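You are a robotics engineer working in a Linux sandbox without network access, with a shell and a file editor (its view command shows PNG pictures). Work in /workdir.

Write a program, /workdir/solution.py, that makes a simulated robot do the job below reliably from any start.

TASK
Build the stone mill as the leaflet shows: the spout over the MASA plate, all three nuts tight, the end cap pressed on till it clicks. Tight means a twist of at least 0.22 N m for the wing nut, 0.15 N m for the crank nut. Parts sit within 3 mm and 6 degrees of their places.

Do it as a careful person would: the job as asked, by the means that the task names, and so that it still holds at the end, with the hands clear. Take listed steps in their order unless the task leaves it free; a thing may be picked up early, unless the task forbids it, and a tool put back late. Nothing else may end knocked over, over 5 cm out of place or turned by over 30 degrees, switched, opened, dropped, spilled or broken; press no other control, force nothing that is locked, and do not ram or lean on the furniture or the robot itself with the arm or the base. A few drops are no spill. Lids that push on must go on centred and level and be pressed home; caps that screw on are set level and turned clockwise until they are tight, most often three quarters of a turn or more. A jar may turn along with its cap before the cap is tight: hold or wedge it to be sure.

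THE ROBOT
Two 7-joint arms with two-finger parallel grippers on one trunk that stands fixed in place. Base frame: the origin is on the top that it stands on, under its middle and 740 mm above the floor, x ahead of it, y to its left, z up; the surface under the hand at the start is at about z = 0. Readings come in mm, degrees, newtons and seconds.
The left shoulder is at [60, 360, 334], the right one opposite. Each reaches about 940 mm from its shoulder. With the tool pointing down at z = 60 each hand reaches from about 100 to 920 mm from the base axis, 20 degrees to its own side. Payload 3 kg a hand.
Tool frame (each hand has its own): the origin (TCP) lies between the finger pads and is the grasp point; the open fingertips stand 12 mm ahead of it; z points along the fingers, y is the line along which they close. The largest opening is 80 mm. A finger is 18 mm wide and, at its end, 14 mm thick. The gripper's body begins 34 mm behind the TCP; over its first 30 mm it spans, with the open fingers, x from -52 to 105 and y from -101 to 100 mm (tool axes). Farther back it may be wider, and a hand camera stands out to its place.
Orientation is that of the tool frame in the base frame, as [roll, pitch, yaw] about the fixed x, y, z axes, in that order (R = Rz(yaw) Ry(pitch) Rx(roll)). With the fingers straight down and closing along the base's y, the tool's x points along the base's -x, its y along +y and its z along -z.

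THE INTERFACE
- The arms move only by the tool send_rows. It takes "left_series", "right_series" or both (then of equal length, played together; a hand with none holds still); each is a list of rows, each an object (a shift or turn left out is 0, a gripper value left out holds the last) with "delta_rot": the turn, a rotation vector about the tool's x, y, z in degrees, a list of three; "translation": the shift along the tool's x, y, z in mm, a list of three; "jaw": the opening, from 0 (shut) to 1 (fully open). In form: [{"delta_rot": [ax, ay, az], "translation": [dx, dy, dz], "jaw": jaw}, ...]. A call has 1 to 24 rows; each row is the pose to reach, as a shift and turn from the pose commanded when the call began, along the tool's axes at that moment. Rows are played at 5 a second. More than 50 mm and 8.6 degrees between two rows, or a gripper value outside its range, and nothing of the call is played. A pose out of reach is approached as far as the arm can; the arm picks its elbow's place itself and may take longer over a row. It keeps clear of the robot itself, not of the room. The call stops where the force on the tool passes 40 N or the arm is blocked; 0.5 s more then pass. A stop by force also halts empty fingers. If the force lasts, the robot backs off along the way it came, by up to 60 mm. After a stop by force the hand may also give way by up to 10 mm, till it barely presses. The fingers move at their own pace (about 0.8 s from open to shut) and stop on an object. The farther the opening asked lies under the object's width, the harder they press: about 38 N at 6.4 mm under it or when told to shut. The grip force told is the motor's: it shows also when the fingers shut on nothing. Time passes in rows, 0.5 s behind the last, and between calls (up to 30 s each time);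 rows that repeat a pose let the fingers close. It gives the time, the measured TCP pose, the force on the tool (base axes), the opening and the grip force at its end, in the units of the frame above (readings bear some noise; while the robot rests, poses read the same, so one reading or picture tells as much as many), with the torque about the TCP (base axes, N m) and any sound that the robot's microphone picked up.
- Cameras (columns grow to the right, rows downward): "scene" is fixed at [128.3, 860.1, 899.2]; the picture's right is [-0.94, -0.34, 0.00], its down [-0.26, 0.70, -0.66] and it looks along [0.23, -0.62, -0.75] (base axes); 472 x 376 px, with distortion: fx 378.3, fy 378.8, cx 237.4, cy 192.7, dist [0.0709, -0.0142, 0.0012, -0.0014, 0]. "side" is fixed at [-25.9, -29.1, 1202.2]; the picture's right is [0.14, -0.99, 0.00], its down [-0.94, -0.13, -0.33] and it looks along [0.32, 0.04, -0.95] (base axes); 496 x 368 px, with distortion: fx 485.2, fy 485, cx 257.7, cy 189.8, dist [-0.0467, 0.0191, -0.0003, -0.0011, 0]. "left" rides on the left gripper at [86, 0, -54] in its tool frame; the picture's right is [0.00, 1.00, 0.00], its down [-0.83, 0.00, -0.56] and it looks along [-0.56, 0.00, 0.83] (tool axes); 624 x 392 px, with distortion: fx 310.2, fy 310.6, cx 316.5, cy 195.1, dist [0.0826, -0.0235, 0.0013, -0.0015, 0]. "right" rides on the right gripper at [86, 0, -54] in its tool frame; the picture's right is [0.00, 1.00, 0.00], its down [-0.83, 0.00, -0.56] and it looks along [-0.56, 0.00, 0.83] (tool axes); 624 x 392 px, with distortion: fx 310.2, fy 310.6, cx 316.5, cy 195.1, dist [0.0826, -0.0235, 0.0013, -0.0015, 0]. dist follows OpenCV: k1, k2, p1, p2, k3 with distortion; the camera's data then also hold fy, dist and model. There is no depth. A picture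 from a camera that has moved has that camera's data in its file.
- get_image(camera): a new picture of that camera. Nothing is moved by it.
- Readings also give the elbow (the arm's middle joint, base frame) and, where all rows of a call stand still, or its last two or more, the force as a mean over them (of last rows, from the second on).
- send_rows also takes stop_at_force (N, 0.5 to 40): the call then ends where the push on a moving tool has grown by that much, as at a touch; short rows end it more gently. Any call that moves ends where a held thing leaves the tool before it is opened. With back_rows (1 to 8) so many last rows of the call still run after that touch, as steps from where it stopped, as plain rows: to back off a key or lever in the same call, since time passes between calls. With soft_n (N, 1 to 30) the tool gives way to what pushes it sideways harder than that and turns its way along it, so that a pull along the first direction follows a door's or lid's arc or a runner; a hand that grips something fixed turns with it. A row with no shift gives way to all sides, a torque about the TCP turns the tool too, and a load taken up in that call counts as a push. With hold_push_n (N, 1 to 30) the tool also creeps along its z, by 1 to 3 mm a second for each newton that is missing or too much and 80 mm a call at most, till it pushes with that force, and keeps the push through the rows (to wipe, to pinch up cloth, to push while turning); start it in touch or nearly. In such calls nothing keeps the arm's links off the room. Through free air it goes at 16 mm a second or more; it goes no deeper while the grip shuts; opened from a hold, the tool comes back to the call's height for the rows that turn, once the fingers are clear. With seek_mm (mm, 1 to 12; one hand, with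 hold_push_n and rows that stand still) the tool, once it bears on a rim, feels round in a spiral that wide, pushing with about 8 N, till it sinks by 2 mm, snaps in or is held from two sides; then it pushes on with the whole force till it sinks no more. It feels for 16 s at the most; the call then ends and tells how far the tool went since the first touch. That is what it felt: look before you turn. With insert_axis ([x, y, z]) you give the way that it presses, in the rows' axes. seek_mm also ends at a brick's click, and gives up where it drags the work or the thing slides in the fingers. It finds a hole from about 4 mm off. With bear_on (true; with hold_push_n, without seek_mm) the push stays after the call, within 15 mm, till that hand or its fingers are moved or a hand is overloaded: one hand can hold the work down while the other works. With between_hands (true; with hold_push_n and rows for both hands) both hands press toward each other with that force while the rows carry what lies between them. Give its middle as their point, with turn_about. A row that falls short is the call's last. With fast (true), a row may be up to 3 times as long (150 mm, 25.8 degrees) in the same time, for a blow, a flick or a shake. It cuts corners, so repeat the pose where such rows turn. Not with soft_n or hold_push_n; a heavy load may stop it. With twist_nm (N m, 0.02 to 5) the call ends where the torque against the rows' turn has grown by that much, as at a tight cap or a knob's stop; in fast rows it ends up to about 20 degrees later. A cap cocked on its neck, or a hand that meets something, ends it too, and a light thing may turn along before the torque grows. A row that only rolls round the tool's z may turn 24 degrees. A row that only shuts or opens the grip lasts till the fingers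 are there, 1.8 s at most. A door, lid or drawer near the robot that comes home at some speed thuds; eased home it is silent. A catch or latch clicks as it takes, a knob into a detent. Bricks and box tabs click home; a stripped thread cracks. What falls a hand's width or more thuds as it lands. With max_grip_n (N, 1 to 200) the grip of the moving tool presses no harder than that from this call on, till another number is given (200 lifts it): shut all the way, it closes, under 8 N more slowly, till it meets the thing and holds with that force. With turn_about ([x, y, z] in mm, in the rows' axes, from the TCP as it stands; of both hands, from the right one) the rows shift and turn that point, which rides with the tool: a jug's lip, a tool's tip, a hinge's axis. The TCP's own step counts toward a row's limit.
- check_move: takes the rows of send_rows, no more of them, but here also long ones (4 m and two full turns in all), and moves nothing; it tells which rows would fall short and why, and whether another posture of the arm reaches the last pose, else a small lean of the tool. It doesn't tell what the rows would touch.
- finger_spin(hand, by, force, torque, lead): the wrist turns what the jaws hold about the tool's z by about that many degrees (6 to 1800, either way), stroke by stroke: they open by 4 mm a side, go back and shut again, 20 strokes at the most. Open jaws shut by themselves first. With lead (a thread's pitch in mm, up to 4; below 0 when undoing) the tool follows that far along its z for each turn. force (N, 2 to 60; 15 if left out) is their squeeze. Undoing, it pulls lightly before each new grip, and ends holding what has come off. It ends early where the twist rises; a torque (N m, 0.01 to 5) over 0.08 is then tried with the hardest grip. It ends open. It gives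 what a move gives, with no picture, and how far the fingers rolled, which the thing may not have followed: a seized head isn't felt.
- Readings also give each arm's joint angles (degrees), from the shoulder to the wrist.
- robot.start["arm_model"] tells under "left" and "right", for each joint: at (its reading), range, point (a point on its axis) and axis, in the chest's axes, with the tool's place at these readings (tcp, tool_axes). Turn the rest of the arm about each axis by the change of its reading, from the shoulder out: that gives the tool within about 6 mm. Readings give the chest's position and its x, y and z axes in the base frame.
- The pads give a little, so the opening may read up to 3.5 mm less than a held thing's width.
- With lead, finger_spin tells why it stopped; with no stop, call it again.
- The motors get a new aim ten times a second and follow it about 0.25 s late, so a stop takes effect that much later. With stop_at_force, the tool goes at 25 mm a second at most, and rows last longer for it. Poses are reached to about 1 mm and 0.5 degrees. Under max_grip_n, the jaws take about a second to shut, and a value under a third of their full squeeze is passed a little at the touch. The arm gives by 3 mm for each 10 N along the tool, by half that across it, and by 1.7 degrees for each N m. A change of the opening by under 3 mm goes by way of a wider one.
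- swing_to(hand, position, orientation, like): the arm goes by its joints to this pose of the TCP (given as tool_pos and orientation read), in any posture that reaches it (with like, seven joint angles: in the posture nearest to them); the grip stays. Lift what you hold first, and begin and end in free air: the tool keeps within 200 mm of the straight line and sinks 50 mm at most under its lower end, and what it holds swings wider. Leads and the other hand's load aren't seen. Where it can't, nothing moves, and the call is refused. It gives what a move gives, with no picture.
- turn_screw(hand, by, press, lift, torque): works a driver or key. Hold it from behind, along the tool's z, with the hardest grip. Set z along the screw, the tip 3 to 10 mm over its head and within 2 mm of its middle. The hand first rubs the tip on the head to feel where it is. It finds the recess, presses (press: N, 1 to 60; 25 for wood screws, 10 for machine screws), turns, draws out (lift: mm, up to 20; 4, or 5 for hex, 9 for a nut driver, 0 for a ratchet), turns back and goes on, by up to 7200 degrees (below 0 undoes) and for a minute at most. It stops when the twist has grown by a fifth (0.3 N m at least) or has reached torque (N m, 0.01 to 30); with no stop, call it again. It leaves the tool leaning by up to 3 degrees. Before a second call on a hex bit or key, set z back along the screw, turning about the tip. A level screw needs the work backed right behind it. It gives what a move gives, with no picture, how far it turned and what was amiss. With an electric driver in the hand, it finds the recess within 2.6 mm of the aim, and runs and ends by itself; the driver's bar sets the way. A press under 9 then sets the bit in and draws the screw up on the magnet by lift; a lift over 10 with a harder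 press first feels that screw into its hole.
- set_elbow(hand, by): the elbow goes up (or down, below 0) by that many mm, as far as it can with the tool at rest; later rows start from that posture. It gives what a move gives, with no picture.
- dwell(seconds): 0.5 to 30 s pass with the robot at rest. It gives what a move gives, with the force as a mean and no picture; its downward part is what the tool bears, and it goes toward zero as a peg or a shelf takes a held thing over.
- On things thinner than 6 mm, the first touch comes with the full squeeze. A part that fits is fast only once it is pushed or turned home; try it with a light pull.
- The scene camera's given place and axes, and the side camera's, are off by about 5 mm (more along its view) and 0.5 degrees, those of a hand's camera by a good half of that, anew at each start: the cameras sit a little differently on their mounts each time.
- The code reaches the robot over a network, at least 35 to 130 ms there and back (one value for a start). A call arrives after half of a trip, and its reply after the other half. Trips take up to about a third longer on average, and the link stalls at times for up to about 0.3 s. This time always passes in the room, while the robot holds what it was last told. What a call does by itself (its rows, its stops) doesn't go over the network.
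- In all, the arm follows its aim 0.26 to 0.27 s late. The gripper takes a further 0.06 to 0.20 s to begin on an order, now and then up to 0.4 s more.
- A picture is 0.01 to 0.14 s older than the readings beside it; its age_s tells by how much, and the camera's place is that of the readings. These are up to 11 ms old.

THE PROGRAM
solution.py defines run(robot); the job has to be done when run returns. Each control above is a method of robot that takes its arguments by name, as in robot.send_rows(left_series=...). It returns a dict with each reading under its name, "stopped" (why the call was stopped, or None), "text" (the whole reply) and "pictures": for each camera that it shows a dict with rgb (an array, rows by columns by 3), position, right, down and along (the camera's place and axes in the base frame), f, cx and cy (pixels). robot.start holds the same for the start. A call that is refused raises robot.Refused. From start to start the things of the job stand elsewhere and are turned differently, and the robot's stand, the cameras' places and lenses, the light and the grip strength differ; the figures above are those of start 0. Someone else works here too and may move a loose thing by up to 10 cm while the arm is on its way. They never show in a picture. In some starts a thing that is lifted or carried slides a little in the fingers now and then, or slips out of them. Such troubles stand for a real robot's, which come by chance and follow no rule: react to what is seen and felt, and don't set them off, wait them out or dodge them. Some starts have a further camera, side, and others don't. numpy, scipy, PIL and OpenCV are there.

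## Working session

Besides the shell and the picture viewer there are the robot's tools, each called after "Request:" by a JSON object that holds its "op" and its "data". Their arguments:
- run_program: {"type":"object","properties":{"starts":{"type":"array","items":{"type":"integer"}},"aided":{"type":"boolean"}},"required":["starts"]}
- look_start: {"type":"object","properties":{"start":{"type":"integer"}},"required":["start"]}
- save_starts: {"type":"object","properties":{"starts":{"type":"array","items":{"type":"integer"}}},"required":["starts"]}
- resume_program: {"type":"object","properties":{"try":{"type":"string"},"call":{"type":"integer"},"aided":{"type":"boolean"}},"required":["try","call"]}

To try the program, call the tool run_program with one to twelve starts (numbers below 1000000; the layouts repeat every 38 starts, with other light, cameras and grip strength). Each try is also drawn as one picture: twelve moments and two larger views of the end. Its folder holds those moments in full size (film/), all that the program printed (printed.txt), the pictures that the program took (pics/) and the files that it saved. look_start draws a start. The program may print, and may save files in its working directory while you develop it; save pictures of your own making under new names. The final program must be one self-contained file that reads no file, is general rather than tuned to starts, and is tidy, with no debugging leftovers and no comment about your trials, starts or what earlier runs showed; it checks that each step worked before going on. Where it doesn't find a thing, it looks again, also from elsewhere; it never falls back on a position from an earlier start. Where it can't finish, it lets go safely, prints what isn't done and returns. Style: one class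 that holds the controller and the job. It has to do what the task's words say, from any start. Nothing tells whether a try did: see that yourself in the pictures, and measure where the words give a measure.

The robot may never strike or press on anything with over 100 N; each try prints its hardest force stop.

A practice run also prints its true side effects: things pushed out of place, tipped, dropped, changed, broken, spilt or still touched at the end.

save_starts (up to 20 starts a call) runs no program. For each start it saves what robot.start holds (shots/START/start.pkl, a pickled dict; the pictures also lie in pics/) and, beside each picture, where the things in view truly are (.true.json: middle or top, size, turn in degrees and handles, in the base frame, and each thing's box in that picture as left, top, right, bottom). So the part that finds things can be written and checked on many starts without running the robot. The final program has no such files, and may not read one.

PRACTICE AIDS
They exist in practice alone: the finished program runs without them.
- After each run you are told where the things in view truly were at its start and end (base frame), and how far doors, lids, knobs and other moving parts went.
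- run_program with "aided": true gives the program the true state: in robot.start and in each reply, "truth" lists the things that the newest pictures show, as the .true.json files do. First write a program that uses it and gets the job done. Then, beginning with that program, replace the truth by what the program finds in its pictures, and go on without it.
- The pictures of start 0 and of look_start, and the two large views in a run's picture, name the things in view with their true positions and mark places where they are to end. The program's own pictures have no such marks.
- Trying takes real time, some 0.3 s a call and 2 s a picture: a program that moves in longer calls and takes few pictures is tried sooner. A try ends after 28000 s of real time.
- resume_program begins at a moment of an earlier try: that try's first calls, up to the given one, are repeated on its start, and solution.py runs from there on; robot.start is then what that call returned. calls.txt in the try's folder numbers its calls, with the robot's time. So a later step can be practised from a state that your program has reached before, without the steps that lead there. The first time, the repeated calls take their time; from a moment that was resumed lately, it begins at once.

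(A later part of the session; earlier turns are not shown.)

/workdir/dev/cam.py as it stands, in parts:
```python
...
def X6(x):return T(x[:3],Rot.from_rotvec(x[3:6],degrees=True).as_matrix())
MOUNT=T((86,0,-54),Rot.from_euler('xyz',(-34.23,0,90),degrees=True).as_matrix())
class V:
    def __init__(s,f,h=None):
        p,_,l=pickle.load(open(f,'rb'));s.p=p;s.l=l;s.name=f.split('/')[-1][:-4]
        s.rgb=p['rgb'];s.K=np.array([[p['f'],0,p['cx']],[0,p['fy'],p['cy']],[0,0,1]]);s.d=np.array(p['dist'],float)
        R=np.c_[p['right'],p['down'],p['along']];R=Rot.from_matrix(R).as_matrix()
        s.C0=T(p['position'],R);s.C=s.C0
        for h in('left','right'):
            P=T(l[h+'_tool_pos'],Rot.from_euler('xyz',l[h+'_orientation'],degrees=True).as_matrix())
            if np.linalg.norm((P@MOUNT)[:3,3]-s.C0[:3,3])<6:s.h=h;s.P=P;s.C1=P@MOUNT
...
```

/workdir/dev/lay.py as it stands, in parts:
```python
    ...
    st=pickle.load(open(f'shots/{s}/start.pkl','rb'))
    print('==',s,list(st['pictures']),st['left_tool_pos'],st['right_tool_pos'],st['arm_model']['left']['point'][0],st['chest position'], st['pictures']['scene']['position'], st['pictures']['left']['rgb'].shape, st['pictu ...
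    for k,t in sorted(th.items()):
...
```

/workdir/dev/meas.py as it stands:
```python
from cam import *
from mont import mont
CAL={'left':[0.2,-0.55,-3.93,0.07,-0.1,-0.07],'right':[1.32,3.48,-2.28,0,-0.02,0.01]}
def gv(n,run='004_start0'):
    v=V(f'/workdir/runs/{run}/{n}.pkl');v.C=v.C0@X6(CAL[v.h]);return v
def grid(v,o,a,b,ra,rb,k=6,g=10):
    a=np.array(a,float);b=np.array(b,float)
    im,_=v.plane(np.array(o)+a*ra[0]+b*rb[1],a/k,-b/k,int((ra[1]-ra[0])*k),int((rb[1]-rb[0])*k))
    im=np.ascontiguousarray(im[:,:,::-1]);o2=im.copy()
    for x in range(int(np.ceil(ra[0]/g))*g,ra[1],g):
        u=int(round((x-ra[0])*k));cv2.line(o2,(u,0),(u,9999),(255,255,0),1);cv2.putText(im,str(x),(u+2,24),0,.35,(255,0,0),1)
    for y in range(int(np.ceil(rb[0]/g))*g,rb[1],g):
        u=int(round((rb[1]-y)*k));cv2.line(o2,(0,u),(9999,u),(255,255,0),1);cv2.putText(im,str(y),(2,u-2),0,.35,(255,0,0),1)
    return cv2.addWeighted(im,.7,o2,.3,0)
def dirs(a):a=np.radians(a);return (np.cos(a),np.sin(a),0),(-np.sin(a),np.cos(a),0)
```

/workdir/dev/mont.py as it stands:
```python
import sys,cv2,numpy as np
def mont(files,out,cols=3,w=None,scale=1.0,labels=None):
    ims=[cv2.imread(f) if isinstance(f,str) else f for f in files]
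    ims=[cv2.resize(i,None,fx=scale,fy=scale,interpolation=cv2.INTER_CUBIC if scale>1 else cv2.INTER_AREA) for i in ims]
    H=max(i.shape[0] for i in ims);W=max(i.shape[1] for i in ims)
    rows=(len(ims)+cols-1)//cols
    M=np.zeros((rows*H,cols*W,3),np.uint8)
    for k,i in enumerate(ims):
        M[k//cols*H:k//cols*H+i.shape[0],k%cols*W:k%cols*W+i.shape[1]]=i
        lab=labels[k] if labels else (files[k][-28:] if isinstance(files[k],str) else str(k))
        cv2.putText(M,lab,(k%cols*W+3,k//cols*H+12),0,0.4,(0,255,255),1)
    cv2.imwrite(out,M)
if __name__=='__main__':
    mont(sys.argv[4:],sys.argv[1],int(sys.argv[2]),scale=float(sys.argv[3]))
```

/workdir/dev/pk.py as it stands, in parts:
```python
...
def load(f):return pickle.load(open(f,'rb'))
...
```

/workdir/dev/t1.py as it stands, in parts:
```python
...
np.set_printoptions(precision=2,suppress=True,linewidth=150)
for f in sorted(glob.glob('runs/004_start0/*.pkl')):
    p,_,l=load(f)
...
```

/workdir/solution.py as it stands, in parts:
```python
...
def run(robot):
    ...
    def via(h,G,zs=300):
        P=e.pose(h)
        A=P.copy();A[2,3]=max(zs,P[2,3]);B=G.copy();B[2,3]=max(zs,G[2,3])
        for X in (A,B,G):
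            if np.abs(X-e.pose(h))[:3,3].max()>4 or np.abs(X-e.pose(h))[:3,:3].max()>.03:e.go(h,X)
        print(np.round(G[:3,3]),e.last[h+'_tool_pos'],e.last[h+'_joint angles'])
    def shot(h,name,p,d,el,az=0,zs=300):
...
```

View /workdir/v/a.png

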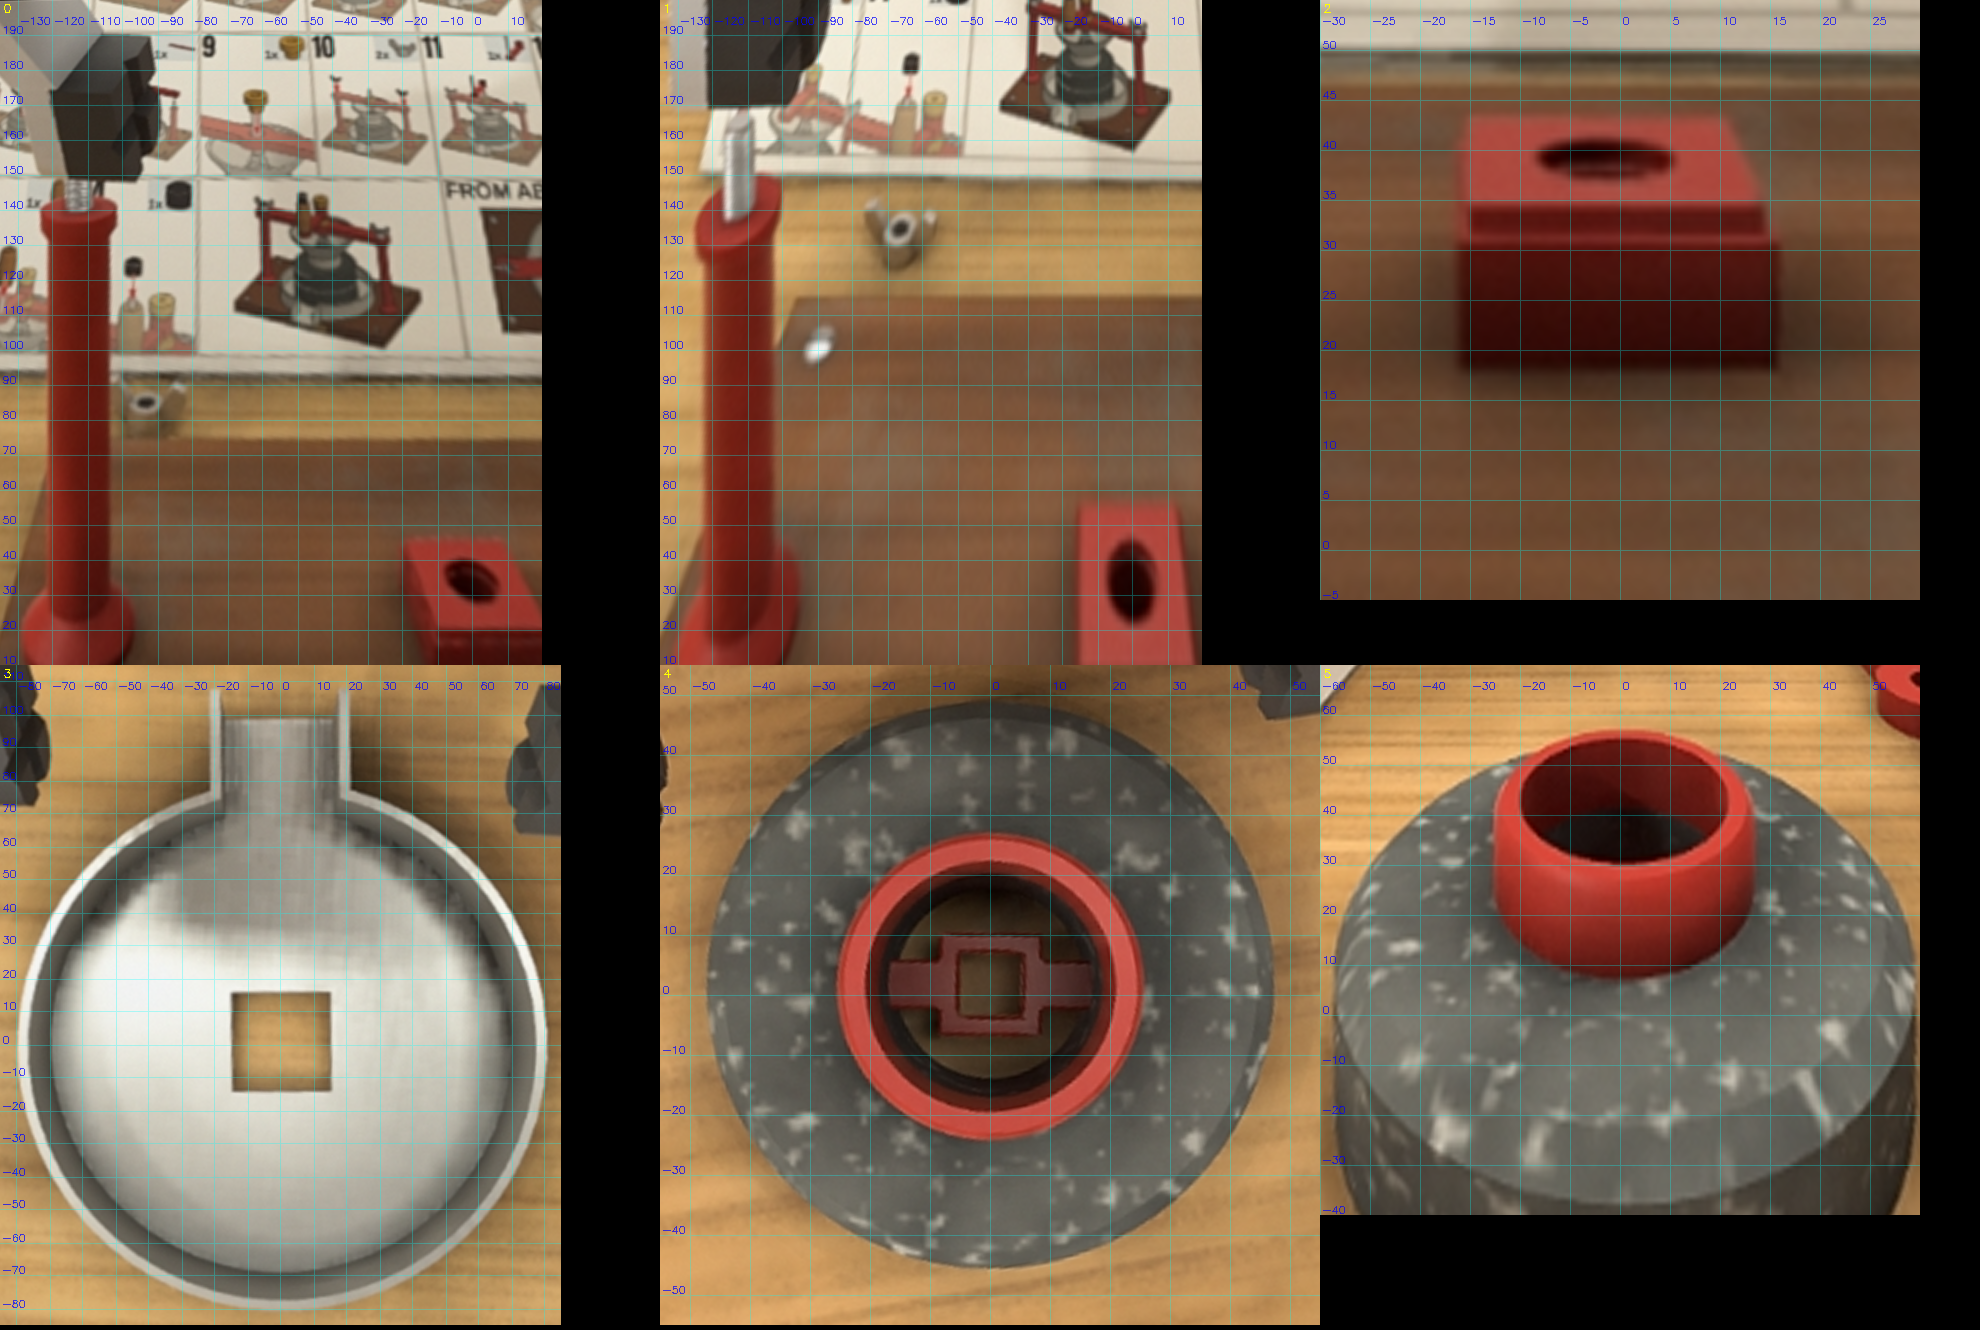

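```bash
cd /workdir; cat > dev/t2.py <<'E'
from meas import *
ims=[]
for n in('run_top','crank_56','trough_top'):
    v=gv(n);v.C=MOUNT@X6(CAL[v.h])
    ims.append(grid(v,(9,0,0),(0,1,0),(0,0,-1),(33,70),(-24,14),12,5))
    ims.append(grid(v,(9,0,0),(0,-1,0),(0,0,-1),(33,70),(-24,14),12,5))
v=gv('hand0');
ims.append(grid(v,(418.7,-100.4,382.9),(-1,0,0),(0,0,1),(-70,125),(-20,190),2.2,20))
v=gv('hand2');
ims.append(grid(v,(419.5,-98.4,380.1),(-1,0,0),(0,0,1),(-110,110),(-20,190),2.0,20))
mont(ims,'v/a.png',4)
E
python3 dev/t2.py
```

```text
(no output)
```

View /workdir/v/a.png

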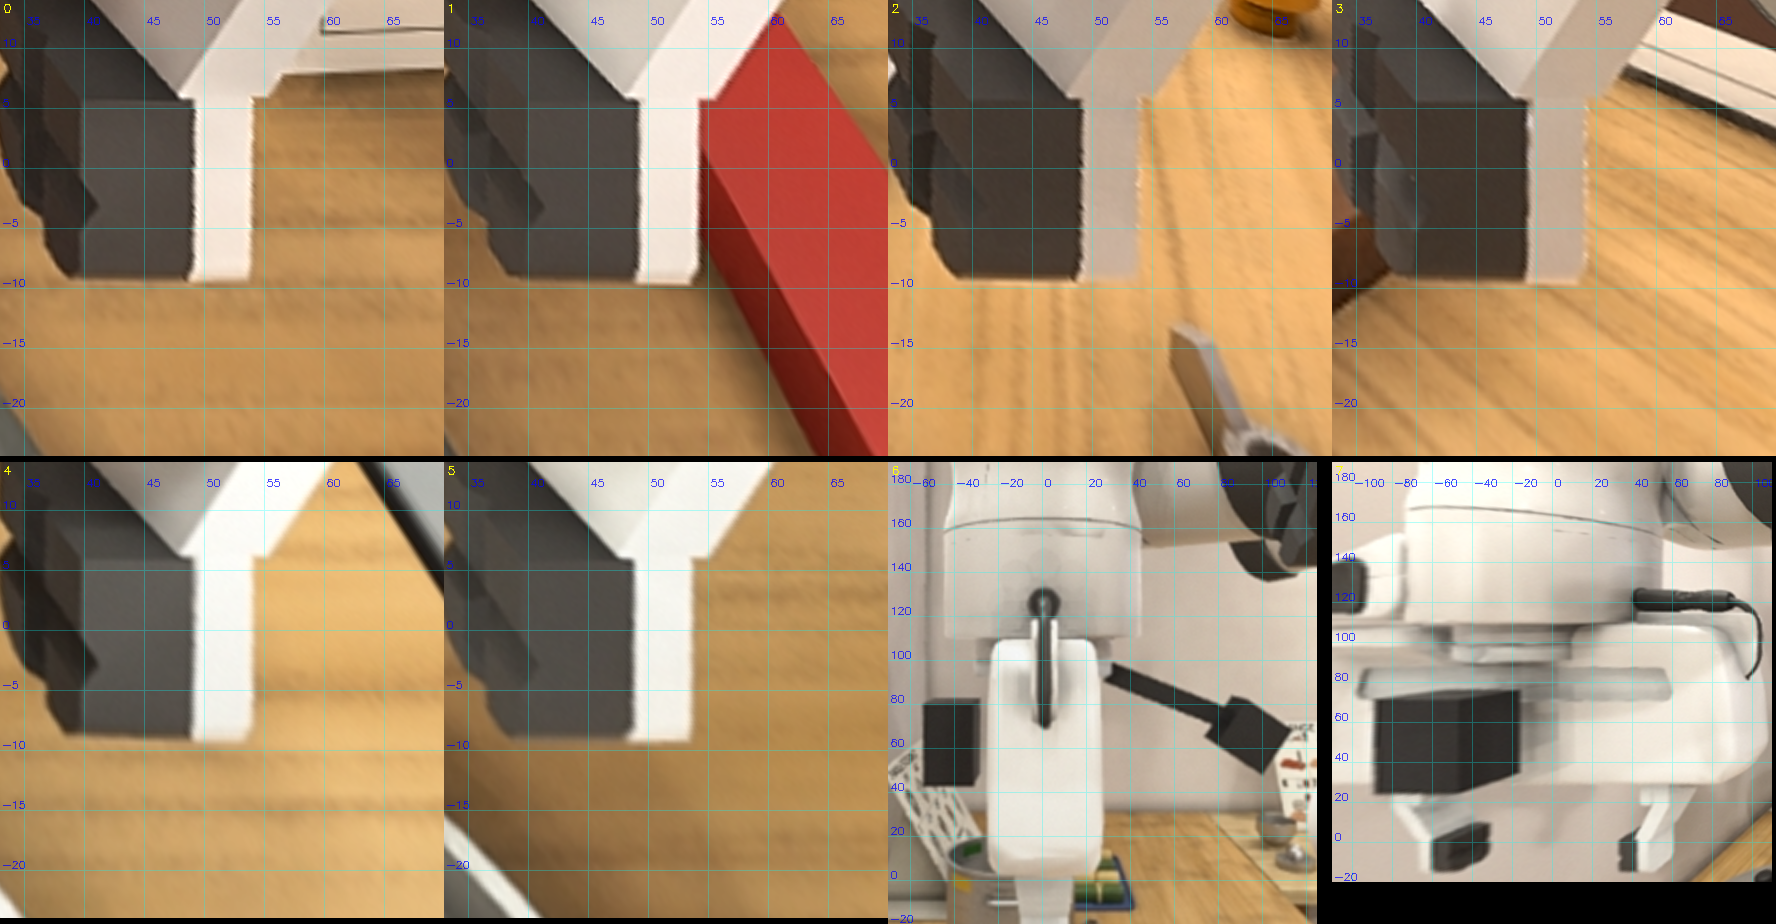

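```bash
mkdir -p /workdir/src; cd /workdir; cat > src/a_geom.py <<'E'
"""Builds the stone mill of the leaflet with two arms and their hand cameras.

Lengths are in mm, angles in degrees, poses are 4x4 matrices in the base frame.
A part's own frame has z along its hole and its origin in its underside.
"""
from itertools import product
from types import SimpleNamespace as Record

import cv2
import numpy as np
from scipy import ndimage
from scipy.optimize import least_squares
from scipy.spatial.transform import Rotation

inv, norm = np.linalg.inv, np.linalg.norm


# ---------------------------------------------------------------- poses

def shift(x=0.0, y=0.0, z=0.0):
    pose = np.eye(4)
    pose[:3, 3] = x, y, z
    return pose


def turn(x=0.0, y=0.0, z=0.0):
    """The pose turned by a rotation vector."""
    pose = np.eye(4)
    pose[:3, :3] = Rotation.from_rotvec([x, y, z], degrees=True).as_matrix()
    return pose


def twist(six):
    return shift(*six[:3]) @ turn(*six[3:6])


def untwist(pose):
    return np.r_[pose[:3, 3], Rotation.from_matrix(pose[:3, :3]).as_rotvec(degrees=True)]


def apply(pose, points):
    return np.asarray(points, float) @ pose[:3, :3].T + pose[:3, 3]


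def unit(vectors):
    return vectors / np.maximum(norm(vectors, axis=-1, keepdims=True), 1e-9)


def yaw_of(pose):
    return np.degrees(np.arctan2(pose[1, 0], pose[0, 0]))


def tilt_of(pose):
    return np.degrees(np.arccos(np.clip(pose[2, 2], -1, 1)))


def wrap(angle, period=360.0):
    return (angle + period / 2) % period - period / 2


def raised(pose, height):
    return shift(z=height) @ pose


def between(start, end, share):
    return start @ twist(share * untwist(inv(start) @ end))


DOWN = turn(y=180)
MOUNT = shift(86, 0, -54) @ turn(z=90) @ turn(x=-34.23)


# ---------------------------------------------------------------- solids

def loft(sections, y=0.0, hole=False):
    """A solid through sections (z, x of the middle, half length, half width, radius)."""
    return Record(sections=np.array(sections, float), y=y, hole=hole)


def lathe(profile, x=0.0, y=0.0, hole=False):
    """A round solid through (z, radius) pairs."""
    return loft([(z, x, 0, 0, r) for z, r in profile], y, hole)


def square(profile, hole=False):
    """A square solid through (z, half side) pairs."""
    return loft([(z, 0, h, h, 0) for z, h in profile], 0.0, hole)


def block(xs, ys, zs, hole=False):
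    section = (np.mean(xs), np.ptp(xs) / 2, np.ptp(ys) / 2, 0)
    return loft([(z, *section) for z in zs], np.mean(ys), hole)


def solid(*lofts):
    corners = []
    for piece in lofts:
        z, x, hx, hy, r = piece.sections.T
        if not piece.hole:
            corners += [(min(x - hx - r), piece.y - max(hy + r), z[0]),
                        (max(x + hx + r), piece.y + max(hy + r), z[-1])]
    low, high = np.min(corners, 0), np.max(corners, 0)
    return Record(lofts=lofts, low=low, high=high, middle=(low + high) / 2, edges=None)


def loft_distance(piece, points):
    zs, xs, hxs, hys, rs = piece.sections.T
    z = points[..., 2]
    a = np.abs(points[..., 0] - np.interp(z, zs, xs)) - np.interp(z, zs, hxs)
    b = np.abs(points[..., 1] - piece.y) - np.interp(z, zs, hys)
    side = (np.hypot(np.maximum(a, 0), np.maximum(b, 0)) + np.minimum(np.maximum(a, b), 0)
            - np.interp(z, zs, rs))
    slopes = (np.abs(np.diff(hxs + rs)) + np.abs(np.diff(xs))) / np.diff(zs)
    if slopes.any():
        segment = np.clip(np.searchsorted(zs, z) - 1, 0, len(slopes) - 1)
        side = side / np.hypot(1, np.minimum(slopes, 1.5))[segment]
    ends = np.maximum(zs[0] - z, z - zs[-1])
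    return np.hypot(np.maximum(side, 0), np.maximum(ends, 0)) + np.minimum(np.maximum(side, ends), 0)


def distance(shape, points):
    """Signed distance of points, given in the shape's frame, from its surface."""
    result = np.min([loft_distance(p, points) for p in shape.lofts if not p.hole], 0)
    for piece in shape.lofts:
        if piece.hole:
            result = np.maximum(result, -loft_distance(piece, points))
    return result


def body_distance(bodies, points, reach):
    """Distance of points from the nearest (shape, pose); exact only up to reach."""
    result = np.full(points.shape[:-1], 1e3)
    for shape, pose in bodies:
        local = (points - pose[:3, 3]) @ pose[:3, :3]
        near = np.maximum(shape.low - local, local - shape.high).max(-1) < reach
        if near.any():
            result[near] = np.minimum(result[near], distance(shape, local[near]))
    return result


def row_of_balls(start, end, radius, spacing=None):
    start, end = np.array(start, float), np.array(end, float)
    count = int(np.ceil(norm(end - start) / (spacing or radius))) + 1
    return np.c_[np.linspace(start, end, count), np.full(count, radius)]
E
cat > src/c_arm.py <<'E'


# ---------------------------------------------------------------- the arms

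def hand_balls():
    """Balls (x, y, z, radius) in the tool frame that fill the gripper without its fingers."""
    rows = [row_of_balls((x, -92, -39), (x, 92, -39), 5, 7) for x in (-14, 0, 14)]
    rows += [row_of_balls((0, -81, -56), (0, 81, -56), 21, 14),
             row_of_balls((0, -77, -78), (0, 77, -78), 25, 20),
             row_of_balls((0, -75, -104), (0, 75, -104), 28, 30),
             row_of_balls((0, 0, -95), (0, 0, -95), 33),
             row_of_balls((0, -76, -130), (0, 76, -130), 24, 40),
             row_of_balls((0, 0, -135), (0, 0, -245), 49, 22),
             row_of_balls((30, 0, -94), (76, 0, -75), 5, 6),
             row_of_balls((87, 0, -66), (87, 0, -66), 16)]
    rows += [row_of_balls((x, -10, z), (x, 10, z), 4, 7)
             for x, z in ((72, -66), (83, -60), (93, -53), (101, -67), (-47, -46), (-47, -58),
                          (-47, -68), (-47, -77), (-36, -46))]
    return np.vstack(rows)


HAND_BALLS = hand_balls()


def finger_balls(opening):
    """Balls in the tool frame that fill both fingers at this opening."""
    tip = [(x, y, z, 3) for x, y, z in product((-6, 0, 6), (3, 11), (9, 3, -3))]
    shank = [(x, y, z, 5.5) for x in (-4.5, 4.5) for y, z in ((13, -10), (17, -17), (20, -24), (20, -31))]
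    balls = np.array(tip + shank, float) + (0, opening / 2, 0, 0)
    return np.vstack([balls, balls * (1, -1, 1, 1)])


def make_arm(model, chest):
    """The arm's chain and balls round its links, from the robot's own description."""
    points = apply(chest, model["point"])
    axes = unit(np.array(model["axis"]) @ chest[:3, :3].T)
    tool = np.eye(4)
    tool[:3, :3] = Rotation.from_matrix(np.array(model["tool_axes"]).T).as_matrix()
    tool[:3, 3] = model["tcp"]
    shoulder, upper, elbow, wrist = points[0], points[2], points[3], points[4]
    fore = axes[4] * np.sign(axes[4] @ (wrist - elbow))
    strap = -np.sign(shoulder[1]) * axes[5]
    links = [(1, row_of_balls(shoulder - 65 * axes[1], shoulder + 65 * axes[1], 66)),
             (1, row_of_balls(between_points(shoulder, upper, 0.3), upper, 64)),
             (3, row_of_balls(elbow - 55 * axes[3], elbow + 55 * axes[3], 62)),
             (3, row_of_balls(wrist - 350 * fore, wrist - 200 * fore, 60, 50)),
             (4, row_of_balls(wrist - 160 * fore + 55 * strap, wrist - 50 * fore + 88 * strap, 44, 37)),
             (4, row_of_balls(wrist, wrist + 80 * strap, 56, 40))]
    return Record(at=np.array(model["at"]), limits=np.array(model["range"]).T, points=points, axes=axes,
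                  cross=np.cross(np.eye(3), axes[:, None]), tool=chest @ tool, shoulder=shoulder,
                  side=np.sign(shoulder[1]), balls=np.vstack([b for _, b in links]),
                  ball_link=np.concatenate([[k] * len(b) for k, b in links]))


def between_points(start, end, share):
    return start + share * (end - start)


def link_motions(arm, joints):
    """How far each link has moved from its described place: (n, 7, 4, 4) for joints (n, 7)."""
    angle = np.radians(joints - arm.at)[..., None, None]
    rotation = np.eye(3) + np.sin(angle) * arm.cross + (1 - np.cos(angle)) * (arm.cross @ arm.cross)
    motions = np.tile(np.eye(4), (len(joints), 7, 1, 1))
    motions[..., :3, :3] = rotation
    motions[..., :3, 3] = arm.points - (rotation @ arm.points[..., None])[..., 0]
    for k in range(1, 7):
        motions[:, k] = motions[:, k - 1] @ motions[:, k]
    return motions


def tool_poses(arm, joints):
    return link_motions(arm, np.atleast_2d(joints))[:, 6] @ arm.tool


def placed_balls(poses, balls):
    """Middles (n, m, 3) of balls that ride with each of the poses."""
    return balls[:, :3] @ poses[:, :3, :3].transpose(0, 2, 1) + poses[:, None, :3, 3]


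def link_balls(arm, joints):
    motions = link_motions(arm, joints)[:, arm.ball_link]
    return (motions[..., :3, :3] @ arm.balls[:, :3, None])[..., 0] + motions[..., :3, 3]


def joint_room(arm, joints):
    return np.minimum(joints - arm.limits[0], arm.limits[1] - joints)


def solve_joints(arm, goals, seeds, rounds=25, comfort=0.0):
    """Joints near the seeds that reach the goal poses, and whether they do."""
    joints = np.array(seeds, float)
    for step in range(rounds + 1):
        motions = link_motions(arm, joints)
        tool = motions[:, 6] @ arm.tool
        twists = Rotation.from_matrix(goals[:, :3, :3] @ tool[:, :3, :3].transpose(0, 2, 1)).as_rotvec()
        error = np.c_[(goals[:, :3, 3] - tool[:, :3, 3]) / 300, twists]
        if step == rounds:
            return joints, norm(error, axis=1) < 0.003
        axes = (motions[..., :3, :3] @ arm.axes[..., None])[..., 0]
        points = (motions[..., :3, :3] @ arm.points[..., None])[..., 0] + motions[..., :3, 3]
        rates = np.concatenate([np.cross(axes, tool[:, None, :3, 3] - points) / 300, axes], 2)
        jacobian = rates.transpose(0, 2, 1)
        push = np.radians(np.maximum(25 + arm.limits[0] - joints, 0) - np.maximum(25 + joints - arm.limits[1], 0))
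        push *= comfort * (step < rounds - 4)
        error -= (jacobian @ push[..., None])[..., 0]
        damping = (1e-4 + 0.03 * (error ** 2).sum(1))[:, None, None] * np.eye(6)
        change = (rates @ np.linalg.solve(jacobian @ rates + damping, error[..., None]))[..., 0] + push
        change *= np.minimum(1, 0.5 / np.maximum(np.abs(change).max(1, keepdims=True), 1e-9))
        joints = np.clip(joints + np.degrees(change), arm.limits[0] + 2, arm.limits[1] - 2)


def posture_seeds(arm, goals):
    """First guesses (n, k, 7) of the joints for each goal, with the elbow and the wrist in several places."""
    wrist = goals[:, :3, 3] - 207 * goals[:, :3, 2] - arm.shoulder
    bearing = -arm.side * np.degrees(np.arctan2(wrist[:, 1], wrist[:, 0]))
    lean = np.interp(norm(wrist[:, :2], axis=1), (200, 450, 750), (-10, 10, 60))
    bend = np.interp(norm(wrist, axis=1), (250, 500, 720), (165, 120, 50))
    seeds = []
    for swivel, roll in ((0, 0), (0, 70), (0, -70), (55, 0), (-55, 0), (55, 90), (-55, -90), (-90, 70), (90, -70)):
        seed = np.c_[bearing - 0.7 * swivel, lean + 0.25 * abs(swivel), 0 * lean + swivel, bend,
                     0 * lean + roll, 0 * lean + 60, 0 * lean - 45]
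        rest = inv(tool_poses(arm, seed)) @ goals
        spin = np.degrees(np.arctan2(rest[:, 1, 0] - rest[:, 0, 1], rest[:, 0, 0] + rest[:, 1, 1]))
        seed[:, 6] += spin * np.sign(arm.axes[6] @ arm.tool[:3, 2])
        seeds.append(np.clip(seed, arm.limits[0] + 10, arm.limits[1] - 10))
    return np.stack(seeds, 1)


def posture_cost(arm, joints):
    """Low for a posture with a raised elbow and room at every joint."""
    cramped = (np.maximum(22 - joint_room(arm, joints), 0) ** 2).sum(-1) / 100
    return (cramped + (joints[..., 2] / 90) ** 2 + (joints[..., 4] / 110) ** 2
            + (np.maximum(45 - joints[..., 3], 0) / 12) ** 2 + (np.minimum(joints[..., 1], 0) / 60) ** 2)
E
cat > dev/build.py <<'E'
import glob,sys
src=''.join(open(f).read() for f in sorted(glob.glob('/workdir/src/*.py')))
open('/workdir/dev/mill.py','w').write(src)
if len(sys.argv)>1:
    extra=open(sys.argv[1]).read() if sys.argv[1]!='final' else ''
    open('/workdir/solution.py','w').write(src+extra)
E
python3 dev/build.py; cat > dev/t3.py <<'E'
from mill import *
import pickle,glob,time
np.set_printoptions(precision=1,suppress=True,linewidth=170)
st=pickle.load(open('shots/0/start.pkl','rb'))
arms={h:make_arm(st['arm_model'][h],shift(0,0,334)) for h in('left','right')}
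def P(l,h):
    M=shift(*l[h+'_tool_pos']);M[:3,:3]=Rotation.from_euler('xyz',l[h+'_orientation'],degrees=True).as_matrix();return M
for f in sorted(glob.glob('runs/004_start0/*.pkl'))[::3]:
    p,_,l=pickle.load(open(f,'rb'))
    for h in arms:
        print(h,untwist(inv(P(l,h))@tool_poses(arms[h],l[h+'_joint angles'])[0]),end=' ')
    print()
rng=np.random.default_rng(0)
for h in arms:
    a=arms[h]
    G=np.array([shift(rng.uniform(100,700),rng.uniform(-500,500),rng.uniform(20,200))@turn(z=rng.uniform(0,360))@turn(y=rng.choice([0,0,45]))@DOWN for _ in range(300)])
    t=time.time();S=posture_seeds(a,G);k=S.shape[1]
    q,ok=solve_joints(a,np.repeat(G,k,0),S.reshape(-1,7),25,0.5)
    ok=ok.reshape(-1,k);c=np.where(ok,posture_cost(a,q).reshape(-1,k),99)
    print(time.time()-t,ok.mean(0),ok.any(1).mean(),np.bincount(c.argmin(1)))
    S=rng.uniform(a.limits[0],a.limits[1],(300*40,7))
    q,ok2=solve_joints(a,np.repeat(G,40,0),S,50,0.5)
    c2=np.where(ok2,posture_cost(a,q),99).reshape(-1,40).min(1)
    print((c2<99).mean(),(c2<4).mean(),(c.min(1)<4).mean(),((c2<c.min(1)-1)&(c2<5)).mean())
E
python3 dev/t3.py
```

```text
left [ 0.3 -0.6  0.   0.   0.   0.2] right [-0.  0. -0.  0. -0. -0.] 
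left [ 0.2  0.2 -0.4 -0.   0.   0. ] right [-0.  -0.6  0.3  0.   0.1  0.1] 
left [ 0.2  0.7  0.3 -0.   0.1 -0.1] right [-0.5 -0.  -0.6  0.  -0.1 -0. ] 
left [ 0.2  0.1  0.3  0.  -0.   0. ] right [-0.5 -0.   0.2  0.  -0.  -0. ] 
left [ 0.2 -0.2  0.2  0.   0.   0. ] right [-0.   0.4 -0.3  0.  -0.  -0.1] 
left [-0.2 -0.1 -0.4 -0.  -0.   0. ] right [ 0.2  0.  -0.1  0.  -0.1 -0. ] 
left [-0.2 -0.6 -0.4  0.  -0.   0.2] right [ 0.1 -0.  -0.1  0.  -0.1 -0.1] 
left [-0.1 -0.4 -0.3  0.1 -0.   0.1] right [ 0.1  0.2 -0.1  0.  -0.  -0. ] 
left [ 0.  -0.  -0.2 -0.1  0.   0. ] right [-0.   0.1  0.3  0.  -0.  -0. ] 
left [-0.2  0.2 -0.1 -0.  -0.   0. ] right [-0.2 -0.1  0.3  0.   0.1 -0. ] 
0.8058843612670898 [0.7 0.7 0.7 0.7 0.7 0.6 0.6 0.7 0.7] 0.7666666666666667 [218  19  12   5  12   7   7   6  14]
0.79 0.7333333333333333 0.7233333333333334 0.013333333333333334
0.765974760055542 [0.6 0.6 0.6 0.6 0.6 0.6 0.6 0.6 0.6] 0.6833333333333333 [222  15  17   6  11   5   7   9   8]
0.7133333333333334 0.6633333333333333 0.6566666666666666 0.02
```

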